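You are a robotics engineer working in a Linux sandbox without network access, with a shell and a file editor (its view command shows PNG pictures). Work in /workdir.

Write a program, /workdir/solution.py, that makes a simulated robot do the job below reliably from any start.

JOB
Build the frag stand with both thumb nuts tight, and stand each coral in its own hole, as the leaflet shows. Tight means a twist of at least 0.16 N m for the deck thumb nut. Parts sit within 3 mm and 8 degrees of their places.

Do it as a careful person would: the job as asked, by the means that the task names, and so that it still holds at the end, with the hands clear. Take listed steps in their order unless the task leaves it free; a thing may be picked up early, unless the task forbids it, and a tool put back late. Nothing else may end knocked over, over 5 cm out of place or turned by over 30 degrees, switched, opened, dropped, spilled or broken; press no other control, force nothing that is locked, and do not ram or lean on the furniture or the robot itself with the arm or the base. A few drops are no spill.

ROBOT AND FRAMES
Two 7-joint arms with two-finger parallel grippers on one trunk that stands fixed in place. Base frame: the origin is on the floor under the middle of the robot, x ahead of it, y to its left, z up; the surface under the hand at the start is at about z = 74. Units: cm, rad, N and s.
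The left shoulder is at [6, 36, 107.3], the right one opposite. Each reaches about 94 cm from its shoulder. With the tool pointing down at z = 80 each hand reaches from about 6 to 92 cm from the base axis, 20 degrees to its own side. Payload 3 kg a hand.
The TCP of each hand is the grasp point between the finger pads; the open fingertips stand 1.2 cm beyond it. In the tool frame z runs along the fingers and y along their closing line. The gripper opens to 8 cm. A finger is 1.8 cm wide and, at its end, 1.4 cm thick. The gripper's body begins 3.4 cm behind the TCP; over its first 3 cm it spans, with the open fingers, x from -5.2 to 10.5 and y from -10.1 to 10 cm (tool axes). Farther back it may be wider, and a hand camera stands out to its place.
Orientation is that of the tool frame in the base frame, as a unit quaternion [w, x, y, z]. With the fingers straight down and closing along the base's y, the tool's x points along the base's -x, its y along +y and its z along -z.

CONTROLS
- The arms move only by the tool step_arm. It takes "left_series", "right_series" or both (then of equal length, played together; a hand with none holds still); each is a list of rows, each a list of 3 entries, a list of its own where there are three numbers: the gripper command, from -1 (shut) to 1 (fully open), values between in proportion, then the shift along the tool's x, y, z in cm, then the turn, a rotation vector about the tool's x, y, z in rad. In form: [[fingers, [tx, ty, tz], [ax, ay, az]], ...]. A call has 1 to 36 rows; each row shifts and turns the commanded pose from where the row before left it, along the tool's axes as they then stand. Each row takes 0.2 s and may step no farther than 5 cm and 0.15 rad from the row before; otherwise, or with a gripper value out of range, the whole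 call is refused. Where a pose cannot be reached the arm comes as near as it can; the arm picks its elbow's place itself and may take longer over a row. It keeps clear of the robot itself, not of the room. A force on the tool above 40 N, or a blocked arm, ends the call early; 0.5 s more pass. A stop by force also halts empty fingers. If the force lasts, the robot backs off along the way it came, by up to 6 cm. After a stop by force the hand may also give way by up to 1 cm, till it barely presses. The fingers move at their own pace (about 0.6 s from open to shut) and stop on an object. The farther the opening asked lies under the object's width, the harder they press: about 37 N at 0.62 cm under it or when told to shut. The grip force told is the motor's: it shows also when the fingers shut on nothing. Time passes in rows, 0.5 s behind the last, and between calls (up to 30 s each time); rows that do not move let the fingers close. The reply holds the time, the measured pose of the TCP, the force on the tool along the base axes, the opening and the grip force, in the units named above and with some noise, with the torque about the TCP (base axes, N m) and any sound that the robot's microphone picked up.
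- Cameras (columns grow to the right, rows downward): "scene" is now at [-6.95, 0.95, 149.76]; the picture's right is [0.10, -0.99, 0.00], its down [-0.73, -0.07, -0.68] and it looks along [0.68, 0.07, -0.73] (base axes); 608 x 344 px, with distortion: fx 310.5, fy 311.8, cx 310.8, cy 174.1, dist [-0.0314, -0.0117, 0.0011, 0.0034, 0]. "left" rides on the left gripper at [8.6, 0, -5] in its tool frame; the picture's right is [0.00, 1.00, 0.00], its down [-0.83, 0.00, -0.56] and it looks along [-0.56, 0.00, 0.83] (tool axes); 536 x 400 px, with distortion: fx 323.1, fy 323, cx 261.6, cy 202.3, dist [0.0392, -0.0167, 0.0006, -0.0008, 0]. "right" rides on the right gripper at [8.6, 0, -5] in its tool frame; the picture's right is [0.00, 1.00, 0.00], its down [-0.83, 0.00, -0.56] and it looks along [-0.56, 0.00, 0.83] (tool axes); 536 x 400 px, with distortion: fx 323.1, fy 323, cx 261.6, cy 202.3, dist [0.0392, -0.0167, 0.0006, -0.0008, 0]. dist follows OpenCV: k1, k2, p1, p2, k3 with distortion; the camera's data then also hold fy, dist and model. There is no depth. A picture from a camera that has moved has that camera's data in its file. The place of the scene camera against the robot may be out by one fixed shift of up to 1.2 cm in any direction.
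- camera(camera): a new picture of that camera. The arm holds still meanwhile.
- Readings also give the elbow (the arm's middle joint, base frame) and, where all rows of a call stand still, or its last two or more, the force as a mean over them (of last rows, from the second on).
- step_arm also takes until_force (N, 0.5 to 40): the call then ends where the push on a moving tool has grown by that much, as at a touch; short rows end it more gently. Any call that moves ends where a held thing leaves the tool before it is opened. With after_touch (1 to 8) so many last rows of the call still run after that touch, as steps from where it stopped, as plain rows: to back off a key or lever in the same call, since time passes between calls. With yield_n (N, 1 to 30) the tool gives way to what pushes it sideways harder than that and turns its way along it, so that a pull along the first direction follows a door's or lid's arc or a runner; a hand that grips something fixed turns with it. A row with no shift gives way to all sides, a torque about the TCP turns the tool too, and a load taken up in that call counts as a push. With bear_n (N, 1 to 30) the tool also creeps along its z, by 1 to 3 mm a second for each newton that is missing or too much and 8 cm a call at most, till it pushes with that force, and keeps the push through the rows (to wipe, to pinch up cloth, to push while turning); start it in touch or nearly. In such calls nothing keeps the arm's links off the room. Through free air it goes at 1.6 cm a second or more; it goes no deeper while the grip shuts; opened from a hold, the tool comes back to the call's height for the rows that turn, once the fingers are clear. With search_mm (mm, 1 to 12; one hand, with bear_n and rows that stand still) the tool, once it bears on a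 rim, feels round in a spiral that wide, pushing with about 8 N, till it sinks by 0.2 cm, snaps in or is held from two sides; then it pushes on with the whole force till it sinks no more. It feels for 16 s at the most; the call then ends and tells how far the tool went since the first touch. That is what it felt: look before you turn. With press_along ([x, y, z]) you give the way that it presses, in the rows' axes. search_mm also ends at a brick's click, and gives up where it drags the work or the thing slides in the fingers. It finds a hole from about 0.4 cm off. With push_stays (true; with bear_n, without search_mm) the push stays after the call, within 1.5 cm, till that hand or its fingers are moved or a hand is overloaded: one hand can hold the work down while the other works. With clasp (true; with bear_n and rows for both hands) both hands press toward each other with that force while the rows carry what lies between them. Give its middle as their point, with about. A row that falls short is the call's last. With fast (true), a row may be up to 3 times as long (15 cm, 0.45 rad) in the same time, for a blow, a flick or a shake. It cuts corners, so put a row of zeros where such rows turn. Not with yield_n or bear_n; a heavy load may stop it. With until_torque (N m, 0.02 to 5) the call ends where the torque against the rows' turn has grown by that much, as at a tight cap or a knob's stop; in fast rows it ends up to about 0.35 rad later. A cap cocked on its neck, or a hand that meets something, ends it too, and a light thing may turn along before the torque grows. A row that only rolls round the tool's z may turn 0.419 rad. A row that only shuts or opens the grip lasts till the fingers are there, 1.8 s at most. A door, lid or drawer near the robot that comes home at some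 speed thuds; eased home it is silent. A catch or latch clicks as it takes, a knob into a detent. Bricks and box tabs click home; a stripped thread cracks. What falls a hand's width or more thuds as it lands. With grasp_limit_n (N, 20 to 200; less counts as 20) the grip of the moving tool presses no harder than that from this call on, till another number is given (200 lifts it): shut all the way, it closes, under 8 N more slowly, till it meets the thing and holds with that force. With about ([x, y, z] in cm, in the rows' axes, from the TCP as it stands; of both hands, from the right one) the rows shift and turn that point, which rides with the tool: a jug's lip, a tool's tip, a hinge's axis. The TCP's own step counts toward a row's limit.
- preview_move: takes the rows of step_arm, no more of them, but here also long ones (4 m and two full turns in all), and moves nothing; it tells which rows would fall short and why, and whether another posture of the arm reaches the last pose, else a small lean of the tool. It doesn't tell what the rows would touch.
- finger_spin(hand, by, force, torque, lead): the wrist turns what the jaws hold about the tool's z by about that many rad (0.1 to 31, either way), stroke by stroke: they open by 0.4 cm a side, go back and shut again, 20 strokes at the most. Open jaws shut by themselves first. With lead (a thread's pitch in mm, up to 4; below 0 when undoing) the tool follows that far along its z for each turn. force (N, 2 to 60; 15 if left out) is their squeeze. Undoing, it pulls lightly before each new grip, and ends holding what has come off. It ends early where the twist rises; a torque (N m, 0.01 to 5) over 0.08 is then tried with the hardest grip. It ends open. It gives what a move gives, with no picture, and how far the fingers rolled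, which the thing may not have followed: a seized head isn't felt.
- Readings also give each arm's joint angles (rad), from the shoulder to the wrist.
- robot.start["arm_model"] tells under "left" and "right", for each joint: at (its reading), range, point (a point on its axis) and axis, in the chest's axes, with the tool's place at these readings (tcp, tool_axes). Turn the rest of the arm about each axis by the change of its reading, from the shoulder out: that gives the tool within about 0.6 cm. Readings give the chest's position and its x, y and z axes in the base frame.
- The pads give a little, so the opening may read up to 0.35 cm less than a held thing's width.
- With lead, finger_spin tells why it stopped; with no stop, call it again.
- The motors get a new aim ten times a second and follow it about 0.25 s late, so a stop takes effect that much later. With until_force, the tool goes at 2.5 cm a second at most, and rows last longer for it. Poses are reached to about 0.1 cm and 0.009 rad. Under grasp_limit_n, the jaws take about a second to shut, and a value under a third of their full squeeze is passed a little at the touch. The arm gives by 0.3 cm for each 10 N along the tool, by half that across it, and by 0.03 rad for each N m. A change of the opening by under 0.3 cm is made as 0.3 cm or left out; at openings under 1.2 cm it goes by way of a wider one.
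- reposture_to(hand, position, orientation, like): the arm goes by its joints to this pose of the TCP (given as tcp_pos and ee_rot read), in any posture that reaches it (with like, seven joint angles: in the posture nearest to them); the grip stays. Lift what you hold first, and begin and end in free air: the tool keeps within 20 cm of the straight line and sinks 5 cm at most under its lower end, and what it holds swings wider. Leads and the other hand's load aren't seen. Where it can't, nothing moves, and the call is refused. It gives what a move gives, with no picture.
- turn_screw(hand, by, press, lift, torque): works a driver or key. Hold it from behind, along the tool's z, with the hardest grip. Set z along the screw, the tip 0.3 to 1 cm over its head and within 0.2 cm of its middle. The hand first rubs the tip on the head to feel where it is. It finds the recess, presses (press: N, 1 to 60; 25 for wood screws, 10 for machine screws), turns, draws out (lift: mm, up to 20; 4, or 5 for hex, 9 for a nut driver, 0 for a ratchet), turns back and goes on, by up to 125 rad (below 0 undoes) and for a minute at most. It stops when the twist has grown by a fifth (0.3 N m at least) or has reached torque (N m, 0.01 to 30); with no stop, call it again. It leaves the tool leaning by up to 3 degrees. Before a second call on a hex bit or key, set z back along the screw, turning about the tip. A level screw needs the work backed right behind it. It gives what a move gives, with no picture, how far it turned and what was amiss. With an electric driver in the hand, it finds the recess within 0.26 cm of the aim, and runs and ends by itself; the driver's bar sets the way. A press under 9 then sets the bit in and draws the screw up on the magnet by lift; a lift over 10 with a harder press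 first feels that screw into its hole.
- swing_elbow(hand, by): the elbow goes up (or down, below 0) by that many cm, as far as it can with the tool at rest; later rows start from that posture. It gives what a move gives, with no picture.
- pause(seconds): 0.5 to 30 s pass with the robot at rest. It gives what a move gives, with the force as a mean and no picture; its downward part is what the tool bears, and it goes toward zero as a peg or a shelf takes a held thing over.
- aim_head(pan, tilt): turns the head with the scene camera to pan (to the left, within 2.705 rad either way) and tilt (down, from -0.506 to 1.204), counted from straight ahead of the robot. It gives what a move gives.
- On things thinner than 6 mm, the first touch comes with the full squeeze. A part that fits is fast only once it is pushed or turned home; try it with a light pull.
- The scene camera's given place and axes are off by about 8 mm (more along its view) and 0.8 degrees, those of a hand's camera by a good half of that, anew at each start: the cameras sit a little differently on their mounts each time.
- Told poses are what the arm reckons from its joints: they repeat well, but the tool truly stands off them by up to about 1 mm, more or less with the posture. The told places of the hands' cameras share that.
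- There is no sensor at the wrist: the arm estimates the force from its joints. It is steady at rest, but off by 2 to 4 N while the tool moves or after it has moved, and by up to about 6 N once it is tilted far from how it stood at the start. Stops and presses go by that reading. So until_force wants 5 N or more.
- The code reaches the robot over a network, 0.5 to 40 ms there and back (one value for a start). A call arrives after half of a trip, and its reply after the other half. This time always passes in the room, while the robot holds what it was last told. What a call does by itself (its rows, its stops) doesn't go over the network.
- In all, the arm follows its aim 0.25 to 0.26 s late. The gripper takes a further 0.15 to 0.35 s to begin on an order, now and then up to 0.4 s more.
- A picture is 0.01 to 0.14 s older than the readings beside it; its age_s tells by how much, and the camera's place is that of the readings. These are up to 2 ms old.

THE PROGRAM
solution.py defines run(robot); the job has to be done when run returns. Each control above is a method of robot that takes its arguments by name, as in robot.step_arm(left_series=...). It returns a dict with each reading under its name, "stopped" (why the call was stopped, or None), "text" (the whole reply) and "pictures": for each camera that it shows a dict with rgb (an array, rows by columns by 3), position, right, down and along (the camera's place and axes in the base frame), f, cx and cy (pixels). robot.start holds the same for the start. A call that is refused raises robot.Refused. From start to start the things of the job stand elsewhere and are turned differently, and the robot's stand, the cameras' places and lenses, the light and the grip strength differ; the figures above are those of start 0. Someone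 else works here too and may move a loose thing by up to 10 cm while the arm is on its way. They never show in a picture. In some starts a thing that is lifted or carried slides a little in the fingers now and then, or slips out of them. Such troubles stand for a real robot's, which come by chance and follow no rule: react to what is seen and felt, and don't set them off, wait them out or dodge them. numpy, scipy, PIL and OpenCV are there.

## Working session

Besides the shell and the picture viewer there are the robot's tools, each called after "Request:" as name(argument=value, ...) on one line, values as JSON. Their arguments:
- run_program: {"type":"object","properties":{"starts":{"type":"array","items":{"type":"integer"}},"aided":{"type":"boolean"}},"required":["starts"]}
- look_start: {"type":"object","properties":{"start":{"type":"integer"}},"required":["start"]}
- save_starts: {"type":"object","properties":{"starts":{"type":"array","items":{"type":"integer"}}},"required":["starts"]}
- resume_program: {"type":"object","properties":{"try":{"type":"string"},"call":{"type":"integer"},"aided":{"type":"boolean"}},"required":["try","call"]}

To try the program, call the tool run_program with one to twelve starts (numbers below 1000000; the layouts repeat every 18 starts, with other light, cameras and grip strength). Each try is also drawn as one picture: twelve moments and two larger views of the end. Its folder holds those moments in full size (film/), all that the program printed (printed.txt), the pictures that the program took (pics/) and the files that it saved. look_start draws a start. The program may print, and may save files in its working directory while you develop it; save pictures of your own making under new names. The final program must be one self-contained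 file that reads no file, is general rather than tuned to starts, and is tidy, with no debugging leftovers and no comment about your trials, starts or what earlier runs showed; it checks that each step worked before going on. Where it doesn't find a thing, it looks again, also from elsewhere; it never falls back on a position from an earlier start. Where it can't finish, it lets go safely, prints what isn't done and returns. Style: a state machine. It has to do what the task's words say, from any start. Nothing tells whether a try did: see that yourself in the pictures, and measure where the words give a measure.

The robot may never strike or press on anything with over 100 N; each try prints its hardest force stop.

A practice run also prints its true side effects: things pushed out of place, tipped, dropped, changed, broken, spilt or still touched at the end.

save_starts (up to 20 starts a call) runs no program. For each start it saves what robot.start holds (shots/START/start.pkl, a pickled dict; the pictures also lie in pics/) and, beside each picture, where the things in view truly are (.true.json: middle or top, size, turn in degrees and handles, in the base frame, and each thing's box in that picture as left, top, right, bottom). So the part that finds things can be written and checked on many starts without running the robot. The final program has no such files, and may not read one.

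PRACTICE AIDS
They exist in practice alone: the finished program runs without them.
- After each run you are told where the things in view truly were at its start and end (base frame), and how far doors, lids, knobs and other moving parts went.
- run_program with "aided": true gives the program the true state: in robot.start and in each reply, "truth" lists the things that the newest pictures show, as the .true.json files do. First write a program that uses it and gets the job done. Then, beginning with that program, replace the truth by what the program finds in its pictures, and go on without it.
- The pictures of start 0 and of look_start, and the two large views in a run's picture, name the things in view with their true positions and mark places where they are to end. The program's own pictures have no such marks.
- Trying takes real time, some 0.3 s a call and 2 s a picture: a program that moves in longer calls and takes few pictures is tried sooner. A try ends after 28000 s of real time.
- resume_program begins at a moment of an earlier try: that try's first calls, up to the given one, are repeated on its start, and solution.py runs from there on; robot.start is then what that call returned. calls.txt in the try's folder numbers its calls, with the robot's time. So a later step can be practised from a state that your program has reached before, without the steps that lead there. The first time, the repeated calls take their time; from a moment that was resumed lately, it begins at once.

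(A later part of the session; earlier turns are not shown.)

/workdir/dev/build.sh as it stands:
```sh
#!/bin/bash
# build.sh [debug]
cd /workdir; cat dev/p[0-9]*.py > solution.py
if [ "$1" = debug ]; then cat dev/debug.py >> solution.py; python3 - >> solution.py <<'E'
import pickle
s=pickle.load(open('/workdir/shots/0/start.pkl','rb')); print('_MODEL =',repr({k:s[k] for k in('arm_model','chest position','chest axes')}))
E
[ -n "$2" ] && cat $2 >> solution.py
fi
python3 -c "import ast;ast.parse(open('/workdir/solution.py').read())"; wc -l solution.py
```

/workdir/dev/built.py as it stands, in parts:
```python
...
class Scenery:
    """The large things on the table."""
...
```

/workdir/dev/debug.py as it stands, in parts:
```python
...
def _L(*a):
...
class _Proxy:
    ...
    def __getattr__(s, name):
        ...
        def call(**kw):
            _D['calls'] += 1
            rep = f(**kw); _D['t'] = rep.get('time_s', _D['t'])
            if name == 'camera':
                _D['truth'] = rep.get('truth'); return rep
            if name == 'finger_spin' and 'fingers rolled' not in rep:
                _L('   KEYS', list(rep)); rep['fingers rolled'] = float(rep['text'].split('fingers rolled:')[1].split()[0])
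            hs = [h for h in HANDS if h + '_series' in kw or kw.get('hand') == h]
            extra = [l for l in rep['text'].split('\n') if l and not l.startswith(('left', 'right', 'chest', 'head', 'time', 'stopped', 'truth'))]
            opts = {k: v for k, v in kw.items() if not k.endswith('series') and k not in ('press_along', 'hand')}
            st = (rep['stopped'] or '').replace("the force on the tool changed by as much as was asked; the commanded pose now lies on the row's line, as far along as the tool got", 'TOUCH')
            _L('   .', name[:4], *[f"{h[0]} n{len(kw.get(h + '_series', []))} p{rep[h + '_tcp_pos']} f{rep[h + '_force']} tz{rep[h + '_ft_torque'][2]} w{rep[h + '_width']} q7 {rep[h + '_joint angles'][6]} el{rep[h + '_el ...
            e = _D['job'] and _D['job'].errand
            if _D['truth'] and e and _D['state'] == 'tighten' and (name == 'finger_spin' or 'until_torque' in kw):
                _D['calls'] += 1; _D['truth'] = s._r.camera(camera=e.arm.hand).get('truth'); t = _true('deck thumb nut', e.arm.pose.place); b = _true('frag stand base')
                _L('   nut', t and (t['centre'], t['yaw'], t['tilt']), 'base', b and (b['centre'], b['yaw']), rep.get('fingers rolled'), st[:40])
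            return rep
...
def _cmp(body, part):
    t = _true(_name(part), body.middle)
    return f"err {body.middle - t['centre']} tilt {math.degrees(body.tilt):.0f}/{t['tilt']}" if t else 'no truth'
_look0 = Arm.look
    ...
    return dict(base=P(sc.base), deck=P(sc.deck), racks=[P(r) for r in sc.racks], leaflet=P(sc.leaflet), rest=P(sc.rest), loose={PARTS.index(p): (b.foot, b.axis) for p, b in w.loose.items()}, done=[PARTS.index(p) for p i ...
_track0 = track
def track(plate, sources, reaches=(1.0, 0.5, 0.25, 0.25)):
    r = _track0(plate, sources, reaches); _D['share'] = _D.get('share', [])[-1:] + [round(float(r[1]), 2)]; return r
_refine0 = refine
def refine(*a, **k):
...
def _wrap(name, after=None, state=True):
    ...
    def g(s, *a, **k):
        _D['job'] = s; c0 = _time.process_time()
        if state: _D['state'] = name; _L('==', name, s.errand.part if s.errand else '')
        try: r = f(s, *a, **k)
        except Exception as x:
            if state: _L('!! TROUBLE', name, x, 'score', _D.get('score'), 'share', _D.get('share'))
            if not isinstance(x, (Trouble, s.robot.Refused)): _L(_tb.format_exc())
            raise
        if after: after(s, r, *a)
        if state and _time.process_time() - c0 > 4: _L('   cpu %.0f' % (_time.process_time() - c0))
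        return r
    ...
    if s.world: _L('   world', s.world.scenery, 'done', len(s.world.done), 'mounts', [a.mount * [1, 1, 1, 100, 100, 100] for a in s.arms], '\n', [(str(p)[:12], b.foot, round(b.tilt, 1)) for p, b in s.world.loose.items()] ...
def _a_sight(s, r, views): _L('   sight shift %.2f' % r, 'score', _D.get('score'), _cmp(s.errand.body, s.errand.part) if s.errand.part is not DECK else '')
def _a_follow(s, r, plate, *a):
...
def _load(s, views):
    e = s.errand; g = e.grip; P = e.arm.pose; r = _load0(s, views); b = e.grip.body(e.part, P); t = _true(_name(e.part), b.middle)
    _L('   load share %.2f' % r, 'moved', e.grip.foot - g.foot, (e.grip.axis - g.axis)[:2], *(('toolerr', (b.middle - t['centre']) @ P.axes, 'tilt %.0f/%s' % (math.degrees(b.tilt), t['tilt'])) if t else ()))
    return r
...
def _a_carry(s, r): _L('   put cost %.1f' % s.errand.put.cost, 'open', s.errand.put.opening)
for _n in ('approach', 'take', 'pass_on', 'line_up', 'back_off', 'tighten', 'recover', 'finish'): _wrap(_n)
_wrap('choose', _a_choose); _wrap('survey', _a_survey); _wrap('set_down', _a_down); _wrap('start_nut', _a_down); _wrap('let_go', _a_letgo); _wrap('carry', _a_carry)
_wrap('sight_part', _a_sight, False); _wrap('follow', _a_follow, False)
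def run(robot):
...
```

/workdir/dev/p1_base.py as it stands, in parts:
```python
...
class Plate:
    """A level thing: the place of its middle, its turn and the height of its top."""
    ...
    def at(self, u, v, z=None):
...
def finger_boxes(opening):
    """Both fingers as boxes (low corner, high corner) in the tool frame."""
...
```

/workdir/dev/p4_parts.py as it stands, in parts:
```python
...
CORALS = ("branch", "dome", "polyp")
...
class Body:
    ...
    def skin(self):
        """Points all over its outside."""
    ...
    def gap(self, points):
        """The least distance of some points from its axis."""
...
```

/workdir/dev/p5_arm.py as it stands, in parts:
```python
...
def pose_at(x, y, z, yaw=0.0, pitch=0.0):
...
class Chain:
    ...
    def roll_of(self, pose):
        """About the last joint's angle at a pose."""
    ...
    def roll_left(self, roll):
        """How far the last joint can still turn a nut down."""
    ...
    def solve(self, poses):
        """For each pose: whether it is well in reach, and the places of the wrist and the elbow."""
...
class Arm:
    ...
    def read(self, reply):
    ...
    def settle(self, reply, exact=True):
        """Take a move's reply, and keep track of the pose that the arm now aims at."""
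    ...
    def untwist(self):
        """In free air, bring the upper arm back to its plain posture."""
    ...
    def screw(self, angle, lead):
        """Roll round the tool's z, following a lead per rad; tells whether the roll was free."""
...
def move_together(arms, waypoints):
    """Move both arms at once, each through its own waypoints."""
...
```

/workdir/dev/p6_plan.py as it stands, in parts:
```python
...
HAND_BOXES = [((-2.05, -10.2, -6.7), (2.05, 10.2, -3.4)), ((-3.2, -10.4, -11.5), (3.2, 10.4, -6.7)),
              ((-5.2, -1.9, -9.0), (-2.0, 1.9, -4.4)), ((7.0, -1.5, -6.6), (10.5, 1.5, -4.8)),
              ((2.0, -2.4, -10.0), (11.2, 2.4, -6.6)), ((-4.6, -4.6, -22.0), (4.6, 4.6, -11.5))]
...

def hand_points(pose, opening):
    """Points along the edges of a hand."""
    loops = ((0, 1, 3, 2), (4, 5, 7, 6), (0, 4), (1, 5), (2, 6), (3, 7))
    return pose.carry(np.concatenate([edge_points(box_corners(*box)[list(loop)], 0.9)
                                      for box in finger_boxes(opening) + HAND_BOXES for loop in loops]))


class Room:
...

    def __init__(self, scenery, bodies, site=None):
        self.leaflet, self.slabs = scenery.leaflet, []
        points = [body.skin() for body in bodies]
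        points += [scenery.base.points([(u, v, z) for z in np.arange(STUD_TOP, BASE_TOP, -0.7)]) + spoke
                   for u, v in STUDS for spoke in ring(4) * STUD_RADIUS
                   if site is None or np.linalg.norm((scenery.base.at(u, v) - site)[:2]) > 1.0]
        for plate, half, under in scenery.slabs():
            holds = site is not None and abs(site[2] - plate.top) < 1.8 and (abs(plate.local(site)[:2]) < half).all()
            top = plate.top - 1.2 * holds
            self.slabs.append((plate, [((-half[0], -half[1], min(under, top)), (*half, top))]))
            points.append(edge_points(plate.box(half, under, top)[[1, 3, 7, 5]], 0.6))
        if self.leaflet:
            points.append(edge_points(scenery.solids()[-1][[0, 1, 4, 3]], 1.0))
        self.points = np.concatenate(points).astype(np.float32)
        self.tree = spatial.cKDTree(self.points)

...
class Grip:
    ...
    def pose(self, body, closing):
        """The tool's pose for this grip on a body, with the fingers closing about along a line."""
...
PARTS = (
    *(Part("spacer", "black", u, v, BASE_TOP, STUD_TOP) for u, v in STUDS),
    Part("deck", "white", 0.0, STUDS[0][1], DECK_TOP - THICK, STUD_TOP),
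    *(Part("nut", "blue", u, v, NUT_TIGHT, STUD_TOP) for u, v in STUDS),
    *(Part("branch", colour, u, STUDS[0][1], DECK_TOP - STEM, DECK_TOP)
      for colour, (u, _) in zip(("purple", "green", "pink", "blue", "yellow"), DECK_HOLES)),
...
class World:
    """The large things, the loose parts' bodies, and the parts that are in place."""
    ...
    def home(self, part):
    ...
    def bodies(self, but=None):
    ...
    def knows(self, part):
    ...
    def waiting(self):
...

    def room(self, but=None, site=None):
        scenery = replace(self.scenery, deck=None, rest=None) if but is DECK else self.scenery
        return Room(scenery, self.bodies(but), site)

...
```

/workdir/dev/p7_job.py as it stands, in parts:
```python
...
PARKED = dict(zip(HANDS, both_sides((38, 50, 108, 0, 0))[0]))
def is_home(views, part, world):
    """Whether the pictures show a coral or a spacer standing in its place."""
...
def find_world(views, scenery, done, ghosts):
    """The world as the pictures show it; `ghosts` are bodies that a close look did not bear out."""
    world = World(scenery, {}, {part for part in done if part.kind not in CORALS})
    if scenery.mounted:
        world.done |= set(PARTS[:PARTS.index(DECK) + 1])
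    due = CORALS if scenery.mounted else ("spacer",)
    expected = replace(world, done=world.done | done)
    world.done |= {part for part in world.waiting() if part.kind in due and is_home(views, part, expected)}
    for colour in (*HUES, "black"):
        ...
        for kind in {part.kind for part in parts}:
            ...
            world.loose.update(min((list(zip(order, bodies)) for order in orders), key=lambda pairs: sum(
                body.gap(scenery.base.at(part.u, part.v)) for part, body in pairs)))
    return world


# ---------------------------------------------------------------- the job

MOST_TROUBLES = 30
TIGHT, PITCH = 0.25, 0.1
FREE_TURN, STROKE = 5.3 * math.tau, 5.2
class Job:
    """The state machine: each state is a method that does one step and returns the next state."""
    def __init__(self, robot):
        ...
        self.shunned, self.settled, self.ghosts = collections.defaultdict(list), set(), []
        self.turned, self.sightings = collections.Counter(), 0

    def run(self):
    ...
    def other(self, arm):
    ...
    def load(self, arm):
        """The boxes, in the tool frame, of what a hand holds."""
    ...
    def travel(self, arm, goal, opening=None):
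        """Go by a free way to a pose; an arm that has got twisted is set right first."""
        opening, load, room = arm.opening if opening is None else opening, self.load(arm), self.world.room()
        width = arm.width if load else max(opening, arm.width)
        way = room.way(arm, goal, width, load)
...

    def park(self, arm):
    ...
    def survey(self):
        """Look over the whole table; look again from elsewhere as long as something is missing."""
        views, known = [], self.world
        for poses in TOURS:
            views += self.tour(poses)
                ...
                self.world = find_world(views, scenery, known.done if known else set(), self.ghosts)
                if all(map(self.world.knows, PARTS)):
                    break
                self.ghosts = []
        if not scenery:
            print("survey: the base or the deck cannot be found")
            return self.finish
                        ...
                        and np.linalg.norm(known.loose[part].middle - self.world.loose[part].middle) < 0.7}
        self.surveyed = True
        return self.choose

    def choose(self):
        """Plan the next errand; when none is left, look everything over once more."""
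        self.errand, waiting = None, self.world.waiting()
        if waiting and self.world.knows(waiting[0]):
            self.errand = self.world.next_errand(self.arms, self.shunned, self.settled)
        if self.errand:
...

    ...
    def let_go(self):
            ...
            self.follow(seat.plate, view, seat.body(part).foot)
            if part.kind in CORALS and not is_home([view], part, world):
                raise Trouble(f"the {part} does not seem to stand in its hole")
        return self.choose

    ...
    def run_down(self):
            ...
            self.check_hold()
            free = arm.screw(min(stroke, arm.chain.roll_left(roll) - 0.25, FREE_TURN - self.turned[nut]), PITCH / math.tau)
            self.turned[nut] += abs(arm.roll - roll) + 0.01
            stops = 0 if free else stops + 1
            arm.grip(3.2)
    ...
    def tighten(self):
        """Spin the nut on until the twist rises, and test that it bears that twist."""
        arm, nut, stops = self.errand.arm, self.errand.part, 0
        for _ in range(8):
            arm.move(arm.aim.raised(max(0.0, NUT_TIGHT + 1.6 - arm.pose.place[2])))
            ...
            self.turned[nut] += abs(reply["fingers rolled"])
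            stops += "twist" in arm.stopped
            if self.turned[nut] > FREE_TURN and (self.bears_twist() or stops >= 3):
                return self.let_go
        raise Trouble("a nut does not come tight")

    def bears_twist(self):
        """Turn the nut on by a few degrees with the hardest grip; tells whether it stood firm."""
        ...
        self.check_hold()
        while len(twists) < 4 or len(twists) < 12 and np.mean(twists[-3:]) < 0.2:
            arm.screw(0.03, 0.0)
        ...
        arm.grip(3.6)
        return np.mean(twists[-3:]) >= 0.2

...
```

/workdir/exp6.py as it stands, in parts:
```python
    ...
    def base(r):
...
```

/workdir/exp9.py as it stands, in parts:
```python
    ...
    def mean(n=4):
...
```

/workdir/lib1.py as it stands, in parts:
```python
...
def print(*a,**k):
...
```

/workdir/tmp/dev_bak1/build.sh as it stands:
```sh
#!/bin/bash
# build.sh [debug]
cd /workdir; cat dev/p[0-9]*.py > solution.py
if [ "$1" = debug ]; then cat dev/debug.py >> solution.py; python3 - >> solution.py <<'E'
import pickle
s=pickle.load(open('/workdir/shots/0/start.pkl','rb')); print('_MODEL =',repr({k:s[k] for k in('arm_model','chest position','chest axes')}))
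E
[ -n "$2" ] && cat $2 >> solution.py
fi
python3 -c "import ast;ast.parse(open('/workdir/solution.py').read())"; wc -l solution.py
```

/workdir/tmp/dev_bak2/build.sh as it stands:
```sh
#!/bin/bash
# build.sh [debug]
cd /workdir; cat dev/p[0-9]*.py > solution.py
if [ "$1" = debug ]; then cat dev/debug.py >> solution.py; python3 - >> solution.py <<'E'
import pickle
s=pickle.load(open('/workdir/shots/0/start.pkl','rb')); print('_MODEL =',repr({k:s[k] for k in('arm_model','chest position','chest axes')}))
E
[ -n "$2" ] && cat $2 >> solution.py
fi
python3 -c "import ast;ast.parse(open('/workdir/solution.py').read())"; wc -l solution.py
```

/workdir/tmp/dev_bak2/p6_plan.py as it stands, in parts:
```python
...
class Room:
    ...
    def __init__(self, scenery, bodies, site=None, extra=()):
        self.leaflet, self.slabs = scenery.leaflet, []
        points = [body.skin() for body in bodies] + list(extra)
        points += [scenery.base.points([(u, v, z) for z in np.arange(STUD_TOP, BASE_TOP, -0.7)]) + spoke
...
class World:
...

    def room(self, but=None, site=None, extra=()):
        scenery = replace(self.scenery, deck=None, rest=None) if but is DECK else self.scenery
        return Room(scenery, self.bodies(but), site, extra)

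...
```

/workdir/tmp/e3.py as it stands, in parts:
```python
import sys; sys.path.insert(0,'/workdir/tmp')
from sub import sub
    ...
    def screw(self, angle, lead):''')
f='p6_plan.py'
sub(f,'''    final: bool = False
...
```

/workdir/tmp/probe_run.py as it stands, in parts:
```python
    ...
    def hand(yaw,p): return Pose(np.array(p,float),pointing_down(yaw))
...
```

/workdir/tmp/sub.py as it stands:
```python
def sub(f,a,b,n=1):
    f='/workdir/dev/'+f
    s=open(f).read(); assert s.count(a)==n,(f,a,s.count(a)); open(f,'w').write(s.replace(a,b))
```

```bash
cd /workdir && cat > tmp/e4.py <<'E'
import sys; sys.path.insert(0,'/workdir/tmp')
from sub import sub
f='p7_job.py'
sub(f,'''            free = arm.screw(min(stroke, arm.chain.roll_left(roll) - 0.25, FREE_TURN - self.turned[nut]), PITCH / math.tau)
            self.turned[nut] += abs(arm.roll - roll) + 0.01
''','''            angle = max(0.05, min(stroke, arm.chain.roll_left(roll) - 0.25, FREE_TURN - self.turned[nut]))
            free = arm.screw(angle, PITCH / math.tau)
            self.turned[nut] += angle if free else abs(arm.roll - roll)
''')
sub(f,'''        arm, nut, stops = self.errand.arm, self.errand.part, 0
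''','''        arm, nut, proofs = self.errand.arm, self.errand.part, 0
''')
sub(f,'''            stops += "twist" in arm.stopped
            if self.turned[nut] > FREE_TURN and (self.bears_twist() or stops >= 3):
                return self.let_go
''','''            if self.turned[nut] > FREE_TURN - math.tau:
                proofs += ("twist" in arm.stopped) + self.bears_twist()
            if proofs >= 2:
                return self.let_go
''')
sub(f,'''len(twists) < 12 and''','''len(twists) < 8 and''')
sub(f,'''        return np.mean(twists[-3:]) >= 0.2''','''        return bool(np.mean(twists[-3:]) >= 0.2)''')
sub(f,'''            if part.kind in CORALS and not is_home([view], part, world):
''','''            if part.kind in CORALS and not is_home([view], part, world):
                world.done.remove(part)
''')
sub(f,'''                if all(map(self.world.knows, PARTS)):
                    break
                self.ghosts = []
        if not scenery:
''','''                self.surveyed = True
                if all(map(self.world.knows, PARTS)):
                    break
                self.ghosts = []
        if not self.surveyed:
''')
sub(f,'''        self.surveyed = True
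        return self.choose
''','''        return self.choose
''')
sub(f,'''        views, known = [], self.world
''','''        views, known, self.surveyed = [], self.world, False
''')
sub(f,'''        if waiting and self.world.knows(waiting[0]):
''','''        self.plans += 1
        if waiting and self.world.knows(waiting[0]) and self.plans < MOST_PLANS:
''')
sub(f,'''MOST_TROUBLES = 30
''','''MOST_TROUBLES, MOST_PLANS = 30, 80
''')
sub(f,'''        self.turned, self.sightings = collections.Counter(), 0
''','''        self.turned, self.plans, self.sightings = collections.Counter(), 0, 0
''')
sub(f,'''                body.gap(scenery.base.at(part.u, part.v)) for part, body in pairs)))
    return world
''','''                body.gap(scenery.base.at(part.u, part.v)) for part, body in pairs)))
    for part, body in list(world.loose.items()):
        if part.kind in due and body.tilt == 0 and np.linalg.norm(body.foot - world.home(part).body(part).foot) < 0.45:
            world.done.add(part)
            del world.loose[part]
    return world
''')
f='debug.py'
s=open('/workdir/dev/'+f).read()
a=s.index('_track0 = track'); b=s.index('_refine0 = refine')
s=s[:a]+'''_track0 = track_plate
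def track_plate(*a):
    r = _track0(*a); _D['share'] = round(float(r[1]), 2); return r
_held0 = sight_held
def sight_held(*a):
    r = _held0(*a); _D['hshare'] = round(float(r[1]), 2); return r
'''+s[b:]
open('/workdir/dev/'+f,'w').write(s)
sub(f,'''            if name == 'camera':''','''            if name == 'preview_move':
                _D['calls'] -= 0
                if 'every row is in reach' not in rep['text']: _L('   PREVIEW', rep['text'][:300].replace('\\n', ' '))
                return rep
            if name == 'camera':''')
sub(f,'''and (name == 'finger_spin' or 'until_torque' in kw):''','''and name == 'finger_spin':''')
sub(f,'''el{rep[h + '_elbow'][2]:.0f}"''','''q3 {rep[h + '_joint angles'][2]:.1f}"''')
sub(f,"""'share', _D.get('share'))""","""'share', _D.get('share'), 'hshare', _D.get('hshare'))""")
sub(f,"""def _a_sight(s, r, views): _L('   sight shift %.2f' % r,""","""def _a_sight(s, r): _L('   sight', 'ok' if r else 'SHIFTED',""")
sub(f,"""_L('   load share %.2f' % r,""","""_L('   load share', _D['hshare'],""")
sub(f,"""('approach', 'take', 'pass_on', 'line_up', 'back_off', 'tighten', 'recover', 'finish')""","""('approach', 'take', 'lift', 'pass_on', 'stow', 'line_up', 'back_off', 'run_down', 'tighten', 'recover', 'shed', 'finish')""")
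sub(f,"""_wrap('sight_part', _a_sight, False);""","""_wrap('bears_twist', lambda s, r: _L('   bears', r, 'turns %.2f' % (s.turned[s.errand.part] / math.tau)), False); _wrap('sight_part', _a_sight, False);""")
sub(f,"""    return f"err {body.middle - t['centre']} tilt {math.degrees(body.tilt):.0f}/{t['tilt']}" if t else 'no truth'""","""    return f"err {body.middle - t['centre']} tilt {math.degrees(body.tilt):.0f}/{t['tilt']} yaw {t['yaw']}" if t else 'no truth'""")
E
python3 tmp/e4.py; dev/build.sh debug; grep -c preview runs/025_start72/calls.txt; head -20 runs/025_start72/calls.txt
cat > tmp/names.py <<'E'
# poor man's pyflakes: undefined globals, unused top-level names and methods
import ast,builtins,re,sys,glob,symtable
src=''.join(open(f).read() for f in sorted(glob.glob('/workdir/dev/p[0-9]*.py')))
top=symtable.symtable(src,'s','exec'); G={s.get_name() for s in top.get_symbols() if s.is_assigned() or s.is_imported() or s.is_namespace()}
def walk(t):
    for s in t.get_symbols():
        n=s.get_name()
        if s.is_global() and n not in G and not hasattr(builtins,n): print('undefined',n,'in',t.get_name())
        if t.get_type()=='function' and s.is_local() and not s.is_referenced() and n not in('_','self','.0') and not any(n in [x.get_name() for x in c.get_symbols()] for c in t.get_children()): print('unused local',n,'in',t.get_name())
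    for c in t.get_children(): walk(c)
walk(top)
tree=ast.parse(src); defs={n.name for n in ast.walk(tree) if isinstance(n,(ast.FunctionDef,ast.ClassDef))}|G
for n in sorted(defs):
    if len(re.findall(r'\b'+n+r'\b',src))<2 and not n.startswith('__'): print('unused',n)
attrs={n.attr for n in ast.walk(tree) if isinstance(n,ast.Attribute) and isinstance(n.ctx,ast.Store)}|defs|{n.target.id for n in ast.walk(tree) if isinstance(n,ast.AnnAssign)}
print(sorted({n.attr for n in ast.walk(tree) if isinstance(n,ast.Attribute) and n.attr not in attrs and not(isinstance(n.value,ast.Name) and n.value.id in('np','cv2','math','itertools','ndimage'))}))
print('long',[(i+1,len(l)) for i,l in enumerate(src.split('\n')) if len(l)>130])
E
python3 tmp/names.py
```

```text
2364 solution.py
100
1 3.0 s step_arm
2 3.2 s preview_move
3 5.4 s step_arm
4 5.4 s preview_move
5 8.0 s step_arm
6 8.0 s preview_move
7 10.9 s step_arm
8 11.0 s preview_move
9 13.5 s step_arm
10 13.5 s preview_move
11 17.2 s step_arm
12 17.3 s preview_move
13 23.2 s step_arm
14 23.3 s preview_move
15 28.0 s step_arm
16 28.0 s preview_move
17 32.0 s step_arm
18 32.0 s preview_move
19 33.9 s step_arm
20 34.0 s preview_move
unused local u in holes
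unused local v in holes
unused local section in solids
unused local point in level_at
unused local along in body_outline
unused local side in body_outline
unused local up in body_outline
unused local out in body_outline
unused local head in locate
unused local radius in locate
unused local hiding in colour_spots
unused local maps in colour_spots
unused local fingers in series
unused local first in move_together
unused local pitch in edge_points
unused local loops in hand_points
unused local limit in way
unused local z in way
unused local height in shifting_grips
unused local width in shifting_grips
unused local way_out in stances
unused local shifts in stances
unused local but in bodies
unused local cost in offers
unused local level in table_seats
unused local hull in table_seats
unused local room in table_seats
unused local lowest in open_pose
unused local expected in find_world
['Counter', 'Refused', 'T', '__name__', 'add', 'all', 'any', 'append', 'argmax', 'argmin', 'as_matrix', 'as_quat', 'as_rotvec', 'astype', 'cKDTree', 'camera', 'copy', 'count', 'default_rng', 'defaultdict', 'diagonal', 'finger_spin', 'from_matrix', 'from_quat', 'from_rotvec', 'fromkeys', 'get', 'index', 'insert', 'integers', 'items', 'join', 'least_squares', 'max', 'mean', 'min', 'norm', 'normal', 'pause', 'pop', 'preview_move', 'query', 'ravel', 'reduce', 'remove', 'reposture_to', 'reshape', 'shape', 'start', 'step_arm', 'sum', 'swapaxes', 'tolist', 'transpose', 'update', 'values']
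long [(745, 134), (1108, 131), (1258, 133), (1302, 135)]
```

```bash
cd /workdir && cat > dev/x_reach.py <<'E'


def run(robot):
    job = Job(_Proxy(robot)); _D['job'] = job; rng = np.random.default_rng(int(robot.start['left_tcp_pos'][0] * 100))
    move_together(job.arms, [[PARKED[a.hand]] for a in job.arms])
    job.world = World(Scenery(Plate(64, 0, 1.57, 77), None, [], Plate(86, 0, -1.57, 101)), {}, set())
    for arm in job.arms:
        s = arm.chain.side; h = arm.hand
        goals = [pose_at(59, 31 * s, 94, -0.1 * s)]
        while len(goals) < 16:
            g = pose_at(rng.uniform(40, 70), s * rng.uniform(-25, 50), rng.uniform(90, 96), rng.uniform(-3.14, 3.14), rng.choice([0, 0, 0.3, -0.3, 0.6, -0.6]))
            if arm.chain.solve([g])[0].all(): goals.append(g)
        for k, g in enumerate(goals):
            try: job.travel(arm, g); ok = 'ok'
            except Trouble as t: ok = str(t)[:60]
            print(h[0], g.place, 'roll %.2f' % arm.chain.roll_of(g), ok, np.array(arm.joints))
            if k % 5 == 4:
                arm.settle(robot.swing_elbow(hand=h, by=-4), False); print('  swung', np.array(arm.joints))
                job.park(arm); print('  parked', np.array(arm.joints)); arm.untwist(); print('  untwisted', np.array(arm.joints), arm.pose.place, arm.stopped)
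E
dev/build.sh debug dev/x_reach.py
```

```text
2383 solution.py
```

Request:
run_program(starts=[72,87], aided=true)

```text
start 72: the program ran to its end; ended at 208 s after 97 calls; force stops 1, the hardest at 41 N; side effects: none; picture: runs/028_start72/film.png
truly, at the start (base frame, cm): frag stand base middle [68.7, 6.7, 78.3], turned -66.0 degrees; upper deck middle [51.5, 2.1, 76.2], turned -87.0 degrees; deck spacer middle [55.2, 42.7, 76.0], turned -155.0 degrees; deck spacer middle [46.5, -1.0, 76.0], turned 99.0 degrees; purple branch coral middle [83.6, -20.1, 77.3], turned -142.0 degrees; green branch coral middle [64.2, -14.4, 77.3], turned 150.0 degrees; pink branch coral middle [78.8, 31.0, 77.3], turned -120.0 degrees; blue branch coral middle [58.5, -37.1, 77.3], turned -151.0 degrees; yellow branch coral middle [51.4, -16.9, 77.3], turned -61.0 degrees; red dome coral middle [52.1, 22.2, 76.2], turned -117.0 degrees; green polyp coral middle [72.8, -13.3, 76.1], turned -105.0 degrees; teal dome coral middle [48.2, 28.0, 76.2], turned 102.0 degrees; orange polyp coral middle [53.8, 28.0, 76.1], turned -169.0 degrees; yellow dome coral middle [50.9, -22.4, 76.2], turned 19.0 degrees; purple polyp coral middle [81.1, 39.4, 76.1], turned -93.0 degrees; deck thumb nut middle [78.4, 44.8, 74.8], turned 36.0 degrees
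truly, at the end (base frame, cm): frag stand base middle [68.7, 6.7, 78.3], turned -66.0 degrees; upper deck middle [51.5, 2.1, 76.2], turned -87.0 degrees; deck spacer middle [55.2, 42.7, 76.0], turned -155.0 degrees; deck spacer middle [46.5, -1.0, 76.0], turned 99.0 degrees; purple branch coral middle [83.6, -20.1, 77.3], turned -142.0 degrees; green branch coral middle [64.2, -14.4, 77.3], turned 150.0 degrees; pink branch coral middle [78.8, 31.0, 77.3], turned -120.0 degrees; blue branch coral middle [58.5, -37.1, 77.3], turned -151.0 degrees; yellow branch coral middle [51.4, -16.9, 77.3], turned -61.0 degrees; red dome coral middle [52.1, 22.2, 76.2], turned -117.0 degrees; green polyp coral middle [72.8, -13.3, 76.1], turned -105.0 degrees; teal dome coral middle [48.2, 28.0, 76.2], turned 102.0 degrees; orange polyp coral middle [53.8, 28.0, 76.1], turned -169.0 degrees; yellow dome coral middle [50.9, -22.4, 76.2], turned 19.0 degrees; purple polyp coral middle [81.1, 39.4, 76.1], turned -93.0 degrees; deck thumb nut middle [78.4, 44.8, 74.8], turned 36.0 degrees
]
l [ 41.84 -15.99  90.94] roll -2.85 ok [-0.07  1.04  1.3   1.81 -1.09  1.22 -2.25]
l [46.06  1.23 90.94] roll -0.86 ok [ 0.52  0.15  0.16  2.4   1.19  0.47 -1.95]
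l [42.71 -6.06 95.92] roll -2.05 ok [ 0.7   0.17  0.15  2.15 -0.04  0.82 -2.03]
l [52.43 34.89 95.67] roll -2.07 ok [ 0.14  0.13 -0.29  2.22  0.52  1.26 -2.53]
  swung [ 1.12  0.51 -1.37  2.17  0.86  1.51 -2.79]
  parked [-0.42 -0.64  0.01  2.65  0.01  1.13 -0.42]
  untwisted [-0.42 -0.64  0.01  2.65  0.01  1.13 -0.42] [ 37.99  50.   107.96] 
l [60.52 39.01 93.14] roll 0.16 ok [-0.29  0.2   0.23  2.22 -0.06  0.74  0.2 ]
r [ 59. -31.  94.] roll -0.01 ok [ 0.25  0.14 -0.15  2.26  0.02  0.74 -0.02]
r [41.39 -8.16 91.15] roll -0.86 ok [ 0.52 -0.05  0.15  2.65  0.61  0.41 -1.42]
r [61.85 -2.61 94.23] roll -1.60 ok [ 0.42  0.47  0.06  1.76  0.33  0.97 -1.87]
r [ 59.36 -15.1   95.63] roll 1.61 ok [ 0.5   0.29 -0.3   2.04  0.8   1.08  0.97]
r [ 52.58 -16.    95.93] roll 1.67 ok [ 0.64  0.04 -0.3   2.34  0.45  0.8   1.27]
  swung [ 1.77  0.51 -1.51  2.29  0.95  1.09  0.95]
  parked [-0.42 -0.64  0.01  2.65  0.    1.12 -0.41]
  untwisted [-0.42 -0.64  0.01  2.65  0.    1.12 -0.41] [ 37.99 -50.   107.99] 
r [ 54.5  -32.91  91.5 ] roll -0.90 ok [-0.1   0.07  0.16  2.44 -0.02  0.63 -0.89]
r [47.78  3.69 95.24] roll -2.96 ok [ 0.19  0.46  0.63  1.82 -0.21  1.25 -2.82]
r [ 54.12 -33.09  92.54] roll 1.52 ok [ 0.05  0.03  0.01  2.45 -0.    0.65  1.54]
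r [ 68.47 -10.22  93.98] roll -2.56 ok [-0.07  0.59  0.56  1.67 -0.37  0.98 -2.33]
r [ 58.35 -32.23  93.55] roll -1.14 ok [-0.07  0.19  0.21  2.18 -0.37  0.96 -0.81]
  swung [-1.03  0.56  1.27  2.13 -0.85  1.21 -0.5 ]
  parked [-0.42 -0.64  0.01  2.65  0.01  1.13 -0.41]
  untwisted [-0.42 -0.64  0.01  2.65  0.01  1.13 -0.41] [ 38.04 -49.97 107.99] 
r [40.14 20.22 91.79] roll -2.51 ok [ 0.67  0.46  0.4   1.94 -0.63  0.61 -2.05]
r [ 52.38 -33.94  92.87] roll -1.33 ok [ 0.02 -0.02  0.02  2.5   0.01  0.66 -1.34]
r [56.27  6.64 91.77] roll -1.14 ok [ 0.23  0.5   0.42  1.92  0.63  0.66 -1.74]
r [ 60.67 -17.44  93.68] roll -1.90 ok [ 0.57  0.25 -0.13  2.16 -0.83  0.79 -1.15]
r [69.38 19.51 94.57] roll -0.39 ok [ 0.52  0.88  0.27  1.29  0.14  0.45 -0.59]
  swung [ 0.17  1.06  0.79  1.26 -0.65  0.53 -0.17]
  parked [-2.53  1.    2.3   2.59 -0.69  1.41  0.21]
  untwisted [-0.43 -0.64  0.02  2.65  0.01  1.13 -0.41] [ 37.97 -49.93 108.04] 
r [57.92 21.82 92.05] roll -1.83 the right arm did not get there: stopped in row 21 (right ha [ 0.5   1.    0.48  0.99 -0.12  1.3  -1.78]

start 87: the program ran to its end; ended at 192 s after 99 calls; force stops 0; side effects: none; picture: runs/028_start87/film.png
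truly, at the start (base frame, cm): frag stand base middle [66.1, -9.6, 78.3], turned -92.0 degrees; upper deck middle [54.8, -9.0, 76.2], turned -88.0 degrees; deck spacer middle [47.7, -6.7, 76.0], turned -68.0 degrees; deck spacer middle [54.4, -46.6, 76.0], turned -73.0 degrees; purple branch coral middle [72.4, -47.4, 77.3], turned 52.0 degrees; green branch coral middle [80.3, -11.1, 77.3], turned 1.0 degrees; pink branch coral middle [58.9, 31.1, 77.3], turned 167.0 degrees; blue branch coral middle [73.6, -24.5, 75.3], turned -15.0 degrees; yellow branch coral middle [54.8, -29.7, 77.3], turned 104.0 degrees; red dome coral middle [54.7, 11.9, 76.2], turned 139.0 degrees; green polyp coral middle [53.0, -39.8, 76.1], turned 139.0 degrees; teal dome coral middle [65.4, 32.2, 76.2], turned -103.0 degrees; orange polyp coral middle [79.8, 4.3, 76.1], turned 99.0 degrees; yellow dome coral middle [83.9, -19.2, 75.6], turned -72.0 degrees; purple polyp coral middle [55.4, 18.8, 76.1], turned -114.0 degrees; deck thumb nut middle [53.8, 24.6, 74.8], turned -141.0 degrees
truly, at the end (base frame, cm): frag stand base middle [66.1, -9.6, 78.3], turned -92.0 degrees; upper deck middle [54.8, -9.0, 76.2], turned -88.0 degrees; deck spacer middle [47.7, -6.7, 76.0], turned -68.0 degrees; deck spacer middle [54.4, -46.6, 76.0], turned -73.0 degrees; green branch coral middle [80.3, -11.1, 77.3], turned 1.0 degrees; pink branch coral middle [58.9, 31.1, 77.3], turned 167.0 degrees; yellow branch coral middle [54.8, -29.7, 77.3], turned 104.0 degrees; red dome coral middle [54.7, 11.9, 76.2], turned 139.0 degrees; green polyp coral middle [53.0, -39.8, 76.1], turned 139.0 degrees; teal dome coral middle [65.4, 32.2, 76.2], turned -103.0 degrees; orange polyp coral middle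 [79.8, 4.3, 76.1], turned 99.0 degrees; purple polyp coral middle [55.4, 18.8, 76.1], turned -114.0 degrees; deck thumb nut middle [53.8, 24.6, 74.8], turned -141.0 degrees; deck thumb nut middle [67.0, -48.8, 74.8], turned -14.0 degrees; coral holder middle [67.7, 17.9, 75.2], turned -89.0 degrees; deck rest middle [54.8, -9.0, 74.9], turned -88.0 degrees
-0.11 -0.09  2.61 -0.01  0.64  1.19]
l [54.33 -5.43 90.63] roll 1.41 ok [0.42 0.51 0.25 1.82 0.22 0.92 1.2 ]
l [53.7  36.85 94.51] roll -0.49 ok [-0.03 -0.08  0.02  2.62  0.42  0.36 -0.85]
l [44.25 17.33 92.7 ] roll 1.37 ok [0.07 0.01 0.2  2.47 0.65 1.02 0.73]
  swung [-1.3   0.49  1.55  2.51  0.09  0.85  1.15]
  parked [-0.42 -0.64  0.01  2.65  0.    1.13 -0.41]
  untwisted [-0.42 -0.64  0.01  2.65  0.    1.13 -0.41] [ 37.95  50.   107.98] 
l [61.8  12.34 90.26] roll -2.79 ok [ 0.2   0.39  0.21  2.   -0.12  0.76 -2.71]
r [ 59. -31.  94.] roll -0.01 ok [ 0.17  0.13 -0.08  2.27  0.01  0.74 -0.01]
r [ 51.06 -12.99  94.04] roll 1.45 ok [0.26 0.17 0.04 2.23 0.67 1.05 0.85]
r [ 58.75 -14.38  93.7 ] roll -0.20 ok [ 0.3   0.17  0.09  2.34  0.14  0.34 -0.33]
r [52.62  7.48 94.27] roll 1.75 the right arm cannot follow its way [-0.16 -0.65 -0.23  2.65 -0.15  1.14 -0.28]
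r [ 65.24 -33.43  93.45] roll 0.27 ok [ 0.04  0.23  0.    2.25 -0.21  0.39  0.46]
  swung [-1.08  0.55  1.15  2.18 -1.03  0.65  0.99]
  parked [-0.42 -0.64  0.01  2.65  0.01  1.13 -0.42]
  untwisted [-0.42 -0.64  0.01  2.65  0.01  1.13 -0.42] [ 38.02 -50.05 107.98] 
r [ 41.5  -15.32  91.16] roll 2.03 ok [-0.23 -0.18  0.75  2.71  0.78  0.57  1.36]
r [42.75  9.47 90.09] roll -3.41 the right arm cannot follow its way [-0.43 -0.63  0.01  2.64  0.01  1.13 -0.43]
r [44.01  5.53 90.09] roll -0.77 the right arm cannot follow its way [-0.43 -0.63  0.01  2.64  0.01  1.13 -0.43]
r [61.31  5.24 91.94] roll -1.57 the right arm cannot follow its way [-0.43 -0.63  0.02  2.65  0.01  1.13 -0.42]
r [ 67.4  -13.3   91.31] roll 1.14 ok [-0.05  0.52  0.5   1.85 -0.73  0.83  1.67]
  swung [-0.45  0.76  1.01  1.82 -1.11  1.06  1.84]
  parked [-0.42 -0.64  0.01  2.65  0.    1.13 -0.41]
  untwisted [-0.42 -0.64  0.01  2.65  0.    1.13 -0.41] [ 38.01 -50.   108.  ] 
r [ 66.1  -33.94  94.03] roll -1.47 ok [-0.09  0.31  0.13  2.01 -0.06  0.82 -1.43]
r [40.93 -7.51 91.74] roll 1.81 ok [ 0.22 -0.    0.32  2.54  0.93  0.78  0.92]
r [ 49.87 -16.07  93.57] roll -0.56 ok [ 0.17  0.02  0.26  2.44 -0.01  0.69 -0.55]
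r [ 43.82 -16.4   95.5 ] roll 0.77 ok [ 0.07 -0.26  0.46  2.74 -0.24  0.45  1.04]
r [53.3  -6.36 91.08] roll -3.19 ok [ 0.23  0.31  0.14  2.21 -1.92 -0.12 -1.46]
  swung [-0.72  0.61  1.14  2.32 -1.79  0.32 -1.87]
  parked [-0.42 -0.64  0.01  2.65  0.    1.13 -0.41]
  untwisted [-0.42 -0.64  0.01  2.65  0.    1.13 -0.41] [ 37.98 -49.98 107.96] 
r [42.92  0.28 92.28] roll -0.34 ok [ 0.76  0.1   0.14  2.45  1.6   0.11 -1.78]
```

```bash
cd /workdir && tail -3 runs/028_start72/log.txt | cut -c1-400; grep PREVIEW runs/028_*/log.txt | cut -c1-400; grep '^l' runs/028_start87/printed.txt | tail -1
```

```text
 198.4 c88    . step r n18 p[37.93, -50.01, 108.14] f[-0.3, -0.3, -0.9] tz0.03 w8.01 q7 0.206 q3 2.3   
 203.3 c89    . repo r n0 p[37.97, -49.93, 108.04] f[1.3, -2.8, 0.8] tz0.11 w8.01 q7 -0.415 q3 0.0 {'position': [37.9825, -50.0025, 108.035], 'orientation': [0.0, 8.326672684688674e-17, 1.0, 0.0], 'like': [-0.4127918532943834, -0.6, 0.0, 2.7, 0.0, 1.0, (-0.41279185329438306)]}  
 208.3 c91    . step r n21 p[57.28, 20.26, 92.28] f[0.4, -1.4, -0.4] tz-0.07 w8.01 q7 -1.782 q3 0.5  stopped in row 21 (right hand): the force on the tool passed its limit at 41 N (the readings are from after the stop) (hand on the other arm); the com ['stops so far: 1, the hardest at 41 N']
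runs/028_start87/log.txt: 110.9 c52    PREVIEW right hand would fall short: row 10, 11, 12, 13, 14 (row 10: the arm would meet the other arm; short by 1.0 cm and 0.07 rad; no clear posture reaches the last pose from here)
runs/028_start87/log.txt: 113.5 c54    PREVIEW right hand would fall short: row 13, 14 (row 13: the arm would meet the other arm; short by 4.4 cm and 0.07 rad; no clear posture reaches the last pose from here)
runs/028_start87/log.txt: 130.1 c63    PREVIEW right hand would fall short: row 14, 15, 16, 17, 18, 19, 20, 21, 22, 23, 24 (row 14: the arm would meet the other arm; short by 1.0 cm and 0.227 rad; no clear posture reaches the last pose from here; it does with the tool turned by [-0.227, -0.07, 0.105] rad about the base axes)
runs/028_start87/log.txt: 133.4 c65    PREVIEW right hand would fall short: row 25, 26, 27, 28, 29, 30, 31, 32, 33, 34 (row 25: the arm would meet the other arm; short by 0.5 cm and 0.035 rad; no clear posture reaches the last pose from here; it does with the tool turned by [-0.227, -0.07, 0.105] rad about the base axes)
runs/028_start87/log.txt: 133.4 c66    PREVIEW right hand would fall short: row 14 (row 14: the arm would meet the other arm; short by 3.4 cm and 0.087 rad; no clear posture reaches the last pose from here; it does with the tool turned by [0.017, -0.262, 0.0] rad about the base axes)
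runs/028_start87/log.txt: 134.1 c68    PREVIEW right hand would fall short: row 14 (row 14: the arm would meet the other arm; short by 3.4 cm and 0.087 rad; no clear posture reaches the last pose from here; it does with the tool turned by [0.017, -0.262, 0.0] rad about the base axes)
runs/028_start87/log.txt: 134.1 c69    PREVIEW right hand would fall short: row 16, 17, 18 (row 16: the arm would meet the other arm; short by 2.7 cm and 0.105 rad; no clear posture reaches the last pose from here; it does with the tool turned by [0.419, 0.314, 0.0] rad about the base axes)
runs/028_start87/log.txt: 134.9 c71    PREVIEW right hand would fall short: row 16, 17, 18 (row 16: the arm would meet the other arm; short by 2.7 cm and 0.105 rad; no clear posture reaches the last pose from here; it does with the tool turned by [0.419, 0.314, 0.0] rad about the base axes)
l [61.8  12.34 90.26] roll -2.79 ok [ 0.2   0.39  0.21  2.   -0.12  0.76 -2.71]
```

```bash
cd /workdir && cat > tmp/e5.py <<'E'
import sys; sys.path.insert(0,'/workdir/tmp')
from sub import sub
f='p6_plan.py'
sub(f,'''    def room(self, but=None, site=None):''','''    def room(self, but=None, site=None, extra=()):''')
sub(f,'''self.bodies(but), site)''','''self.bodies(but), site, extra)''')
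sub(f,'''    def __init__(self, scenery, bodies, site=None):''','''    def __init__(self, scenery, bodies, site, extra):''')
sub(f,'''        points = [body.skin() for body in bodies]''','''        points = [body.skin() for body in bodies] + list(extra)''')
sub(f,'''def hand_points(pose, opening):
    """Points along the edges of a hand."""''','''def hand_points(pose, opening, load=()):
    """Points along the edges of a hand and of the boxes of its load."""''')
sub(f,'''for box in finger_boxes(opening) + HAND_BOXES for loop''','''for box in finger_boxes(opening) + HAND_BOXES + list(load) for loop''')
f='p7_job.py'
sub(f,'''        opening, load, room = arm.opening if opening is None else opening, self.load(arm), self.world.room()
''','''        opening, load, other = arm.opening if opening is None else opening, self.load(arm), self.other(arm)
        room = self.world.room(extra=[hand_points(other.pose, other.width, self.load(other))])
''')
E
python3 tmp/e5.py; dev/build.sh debug
```

```text
2365 solution.py
```

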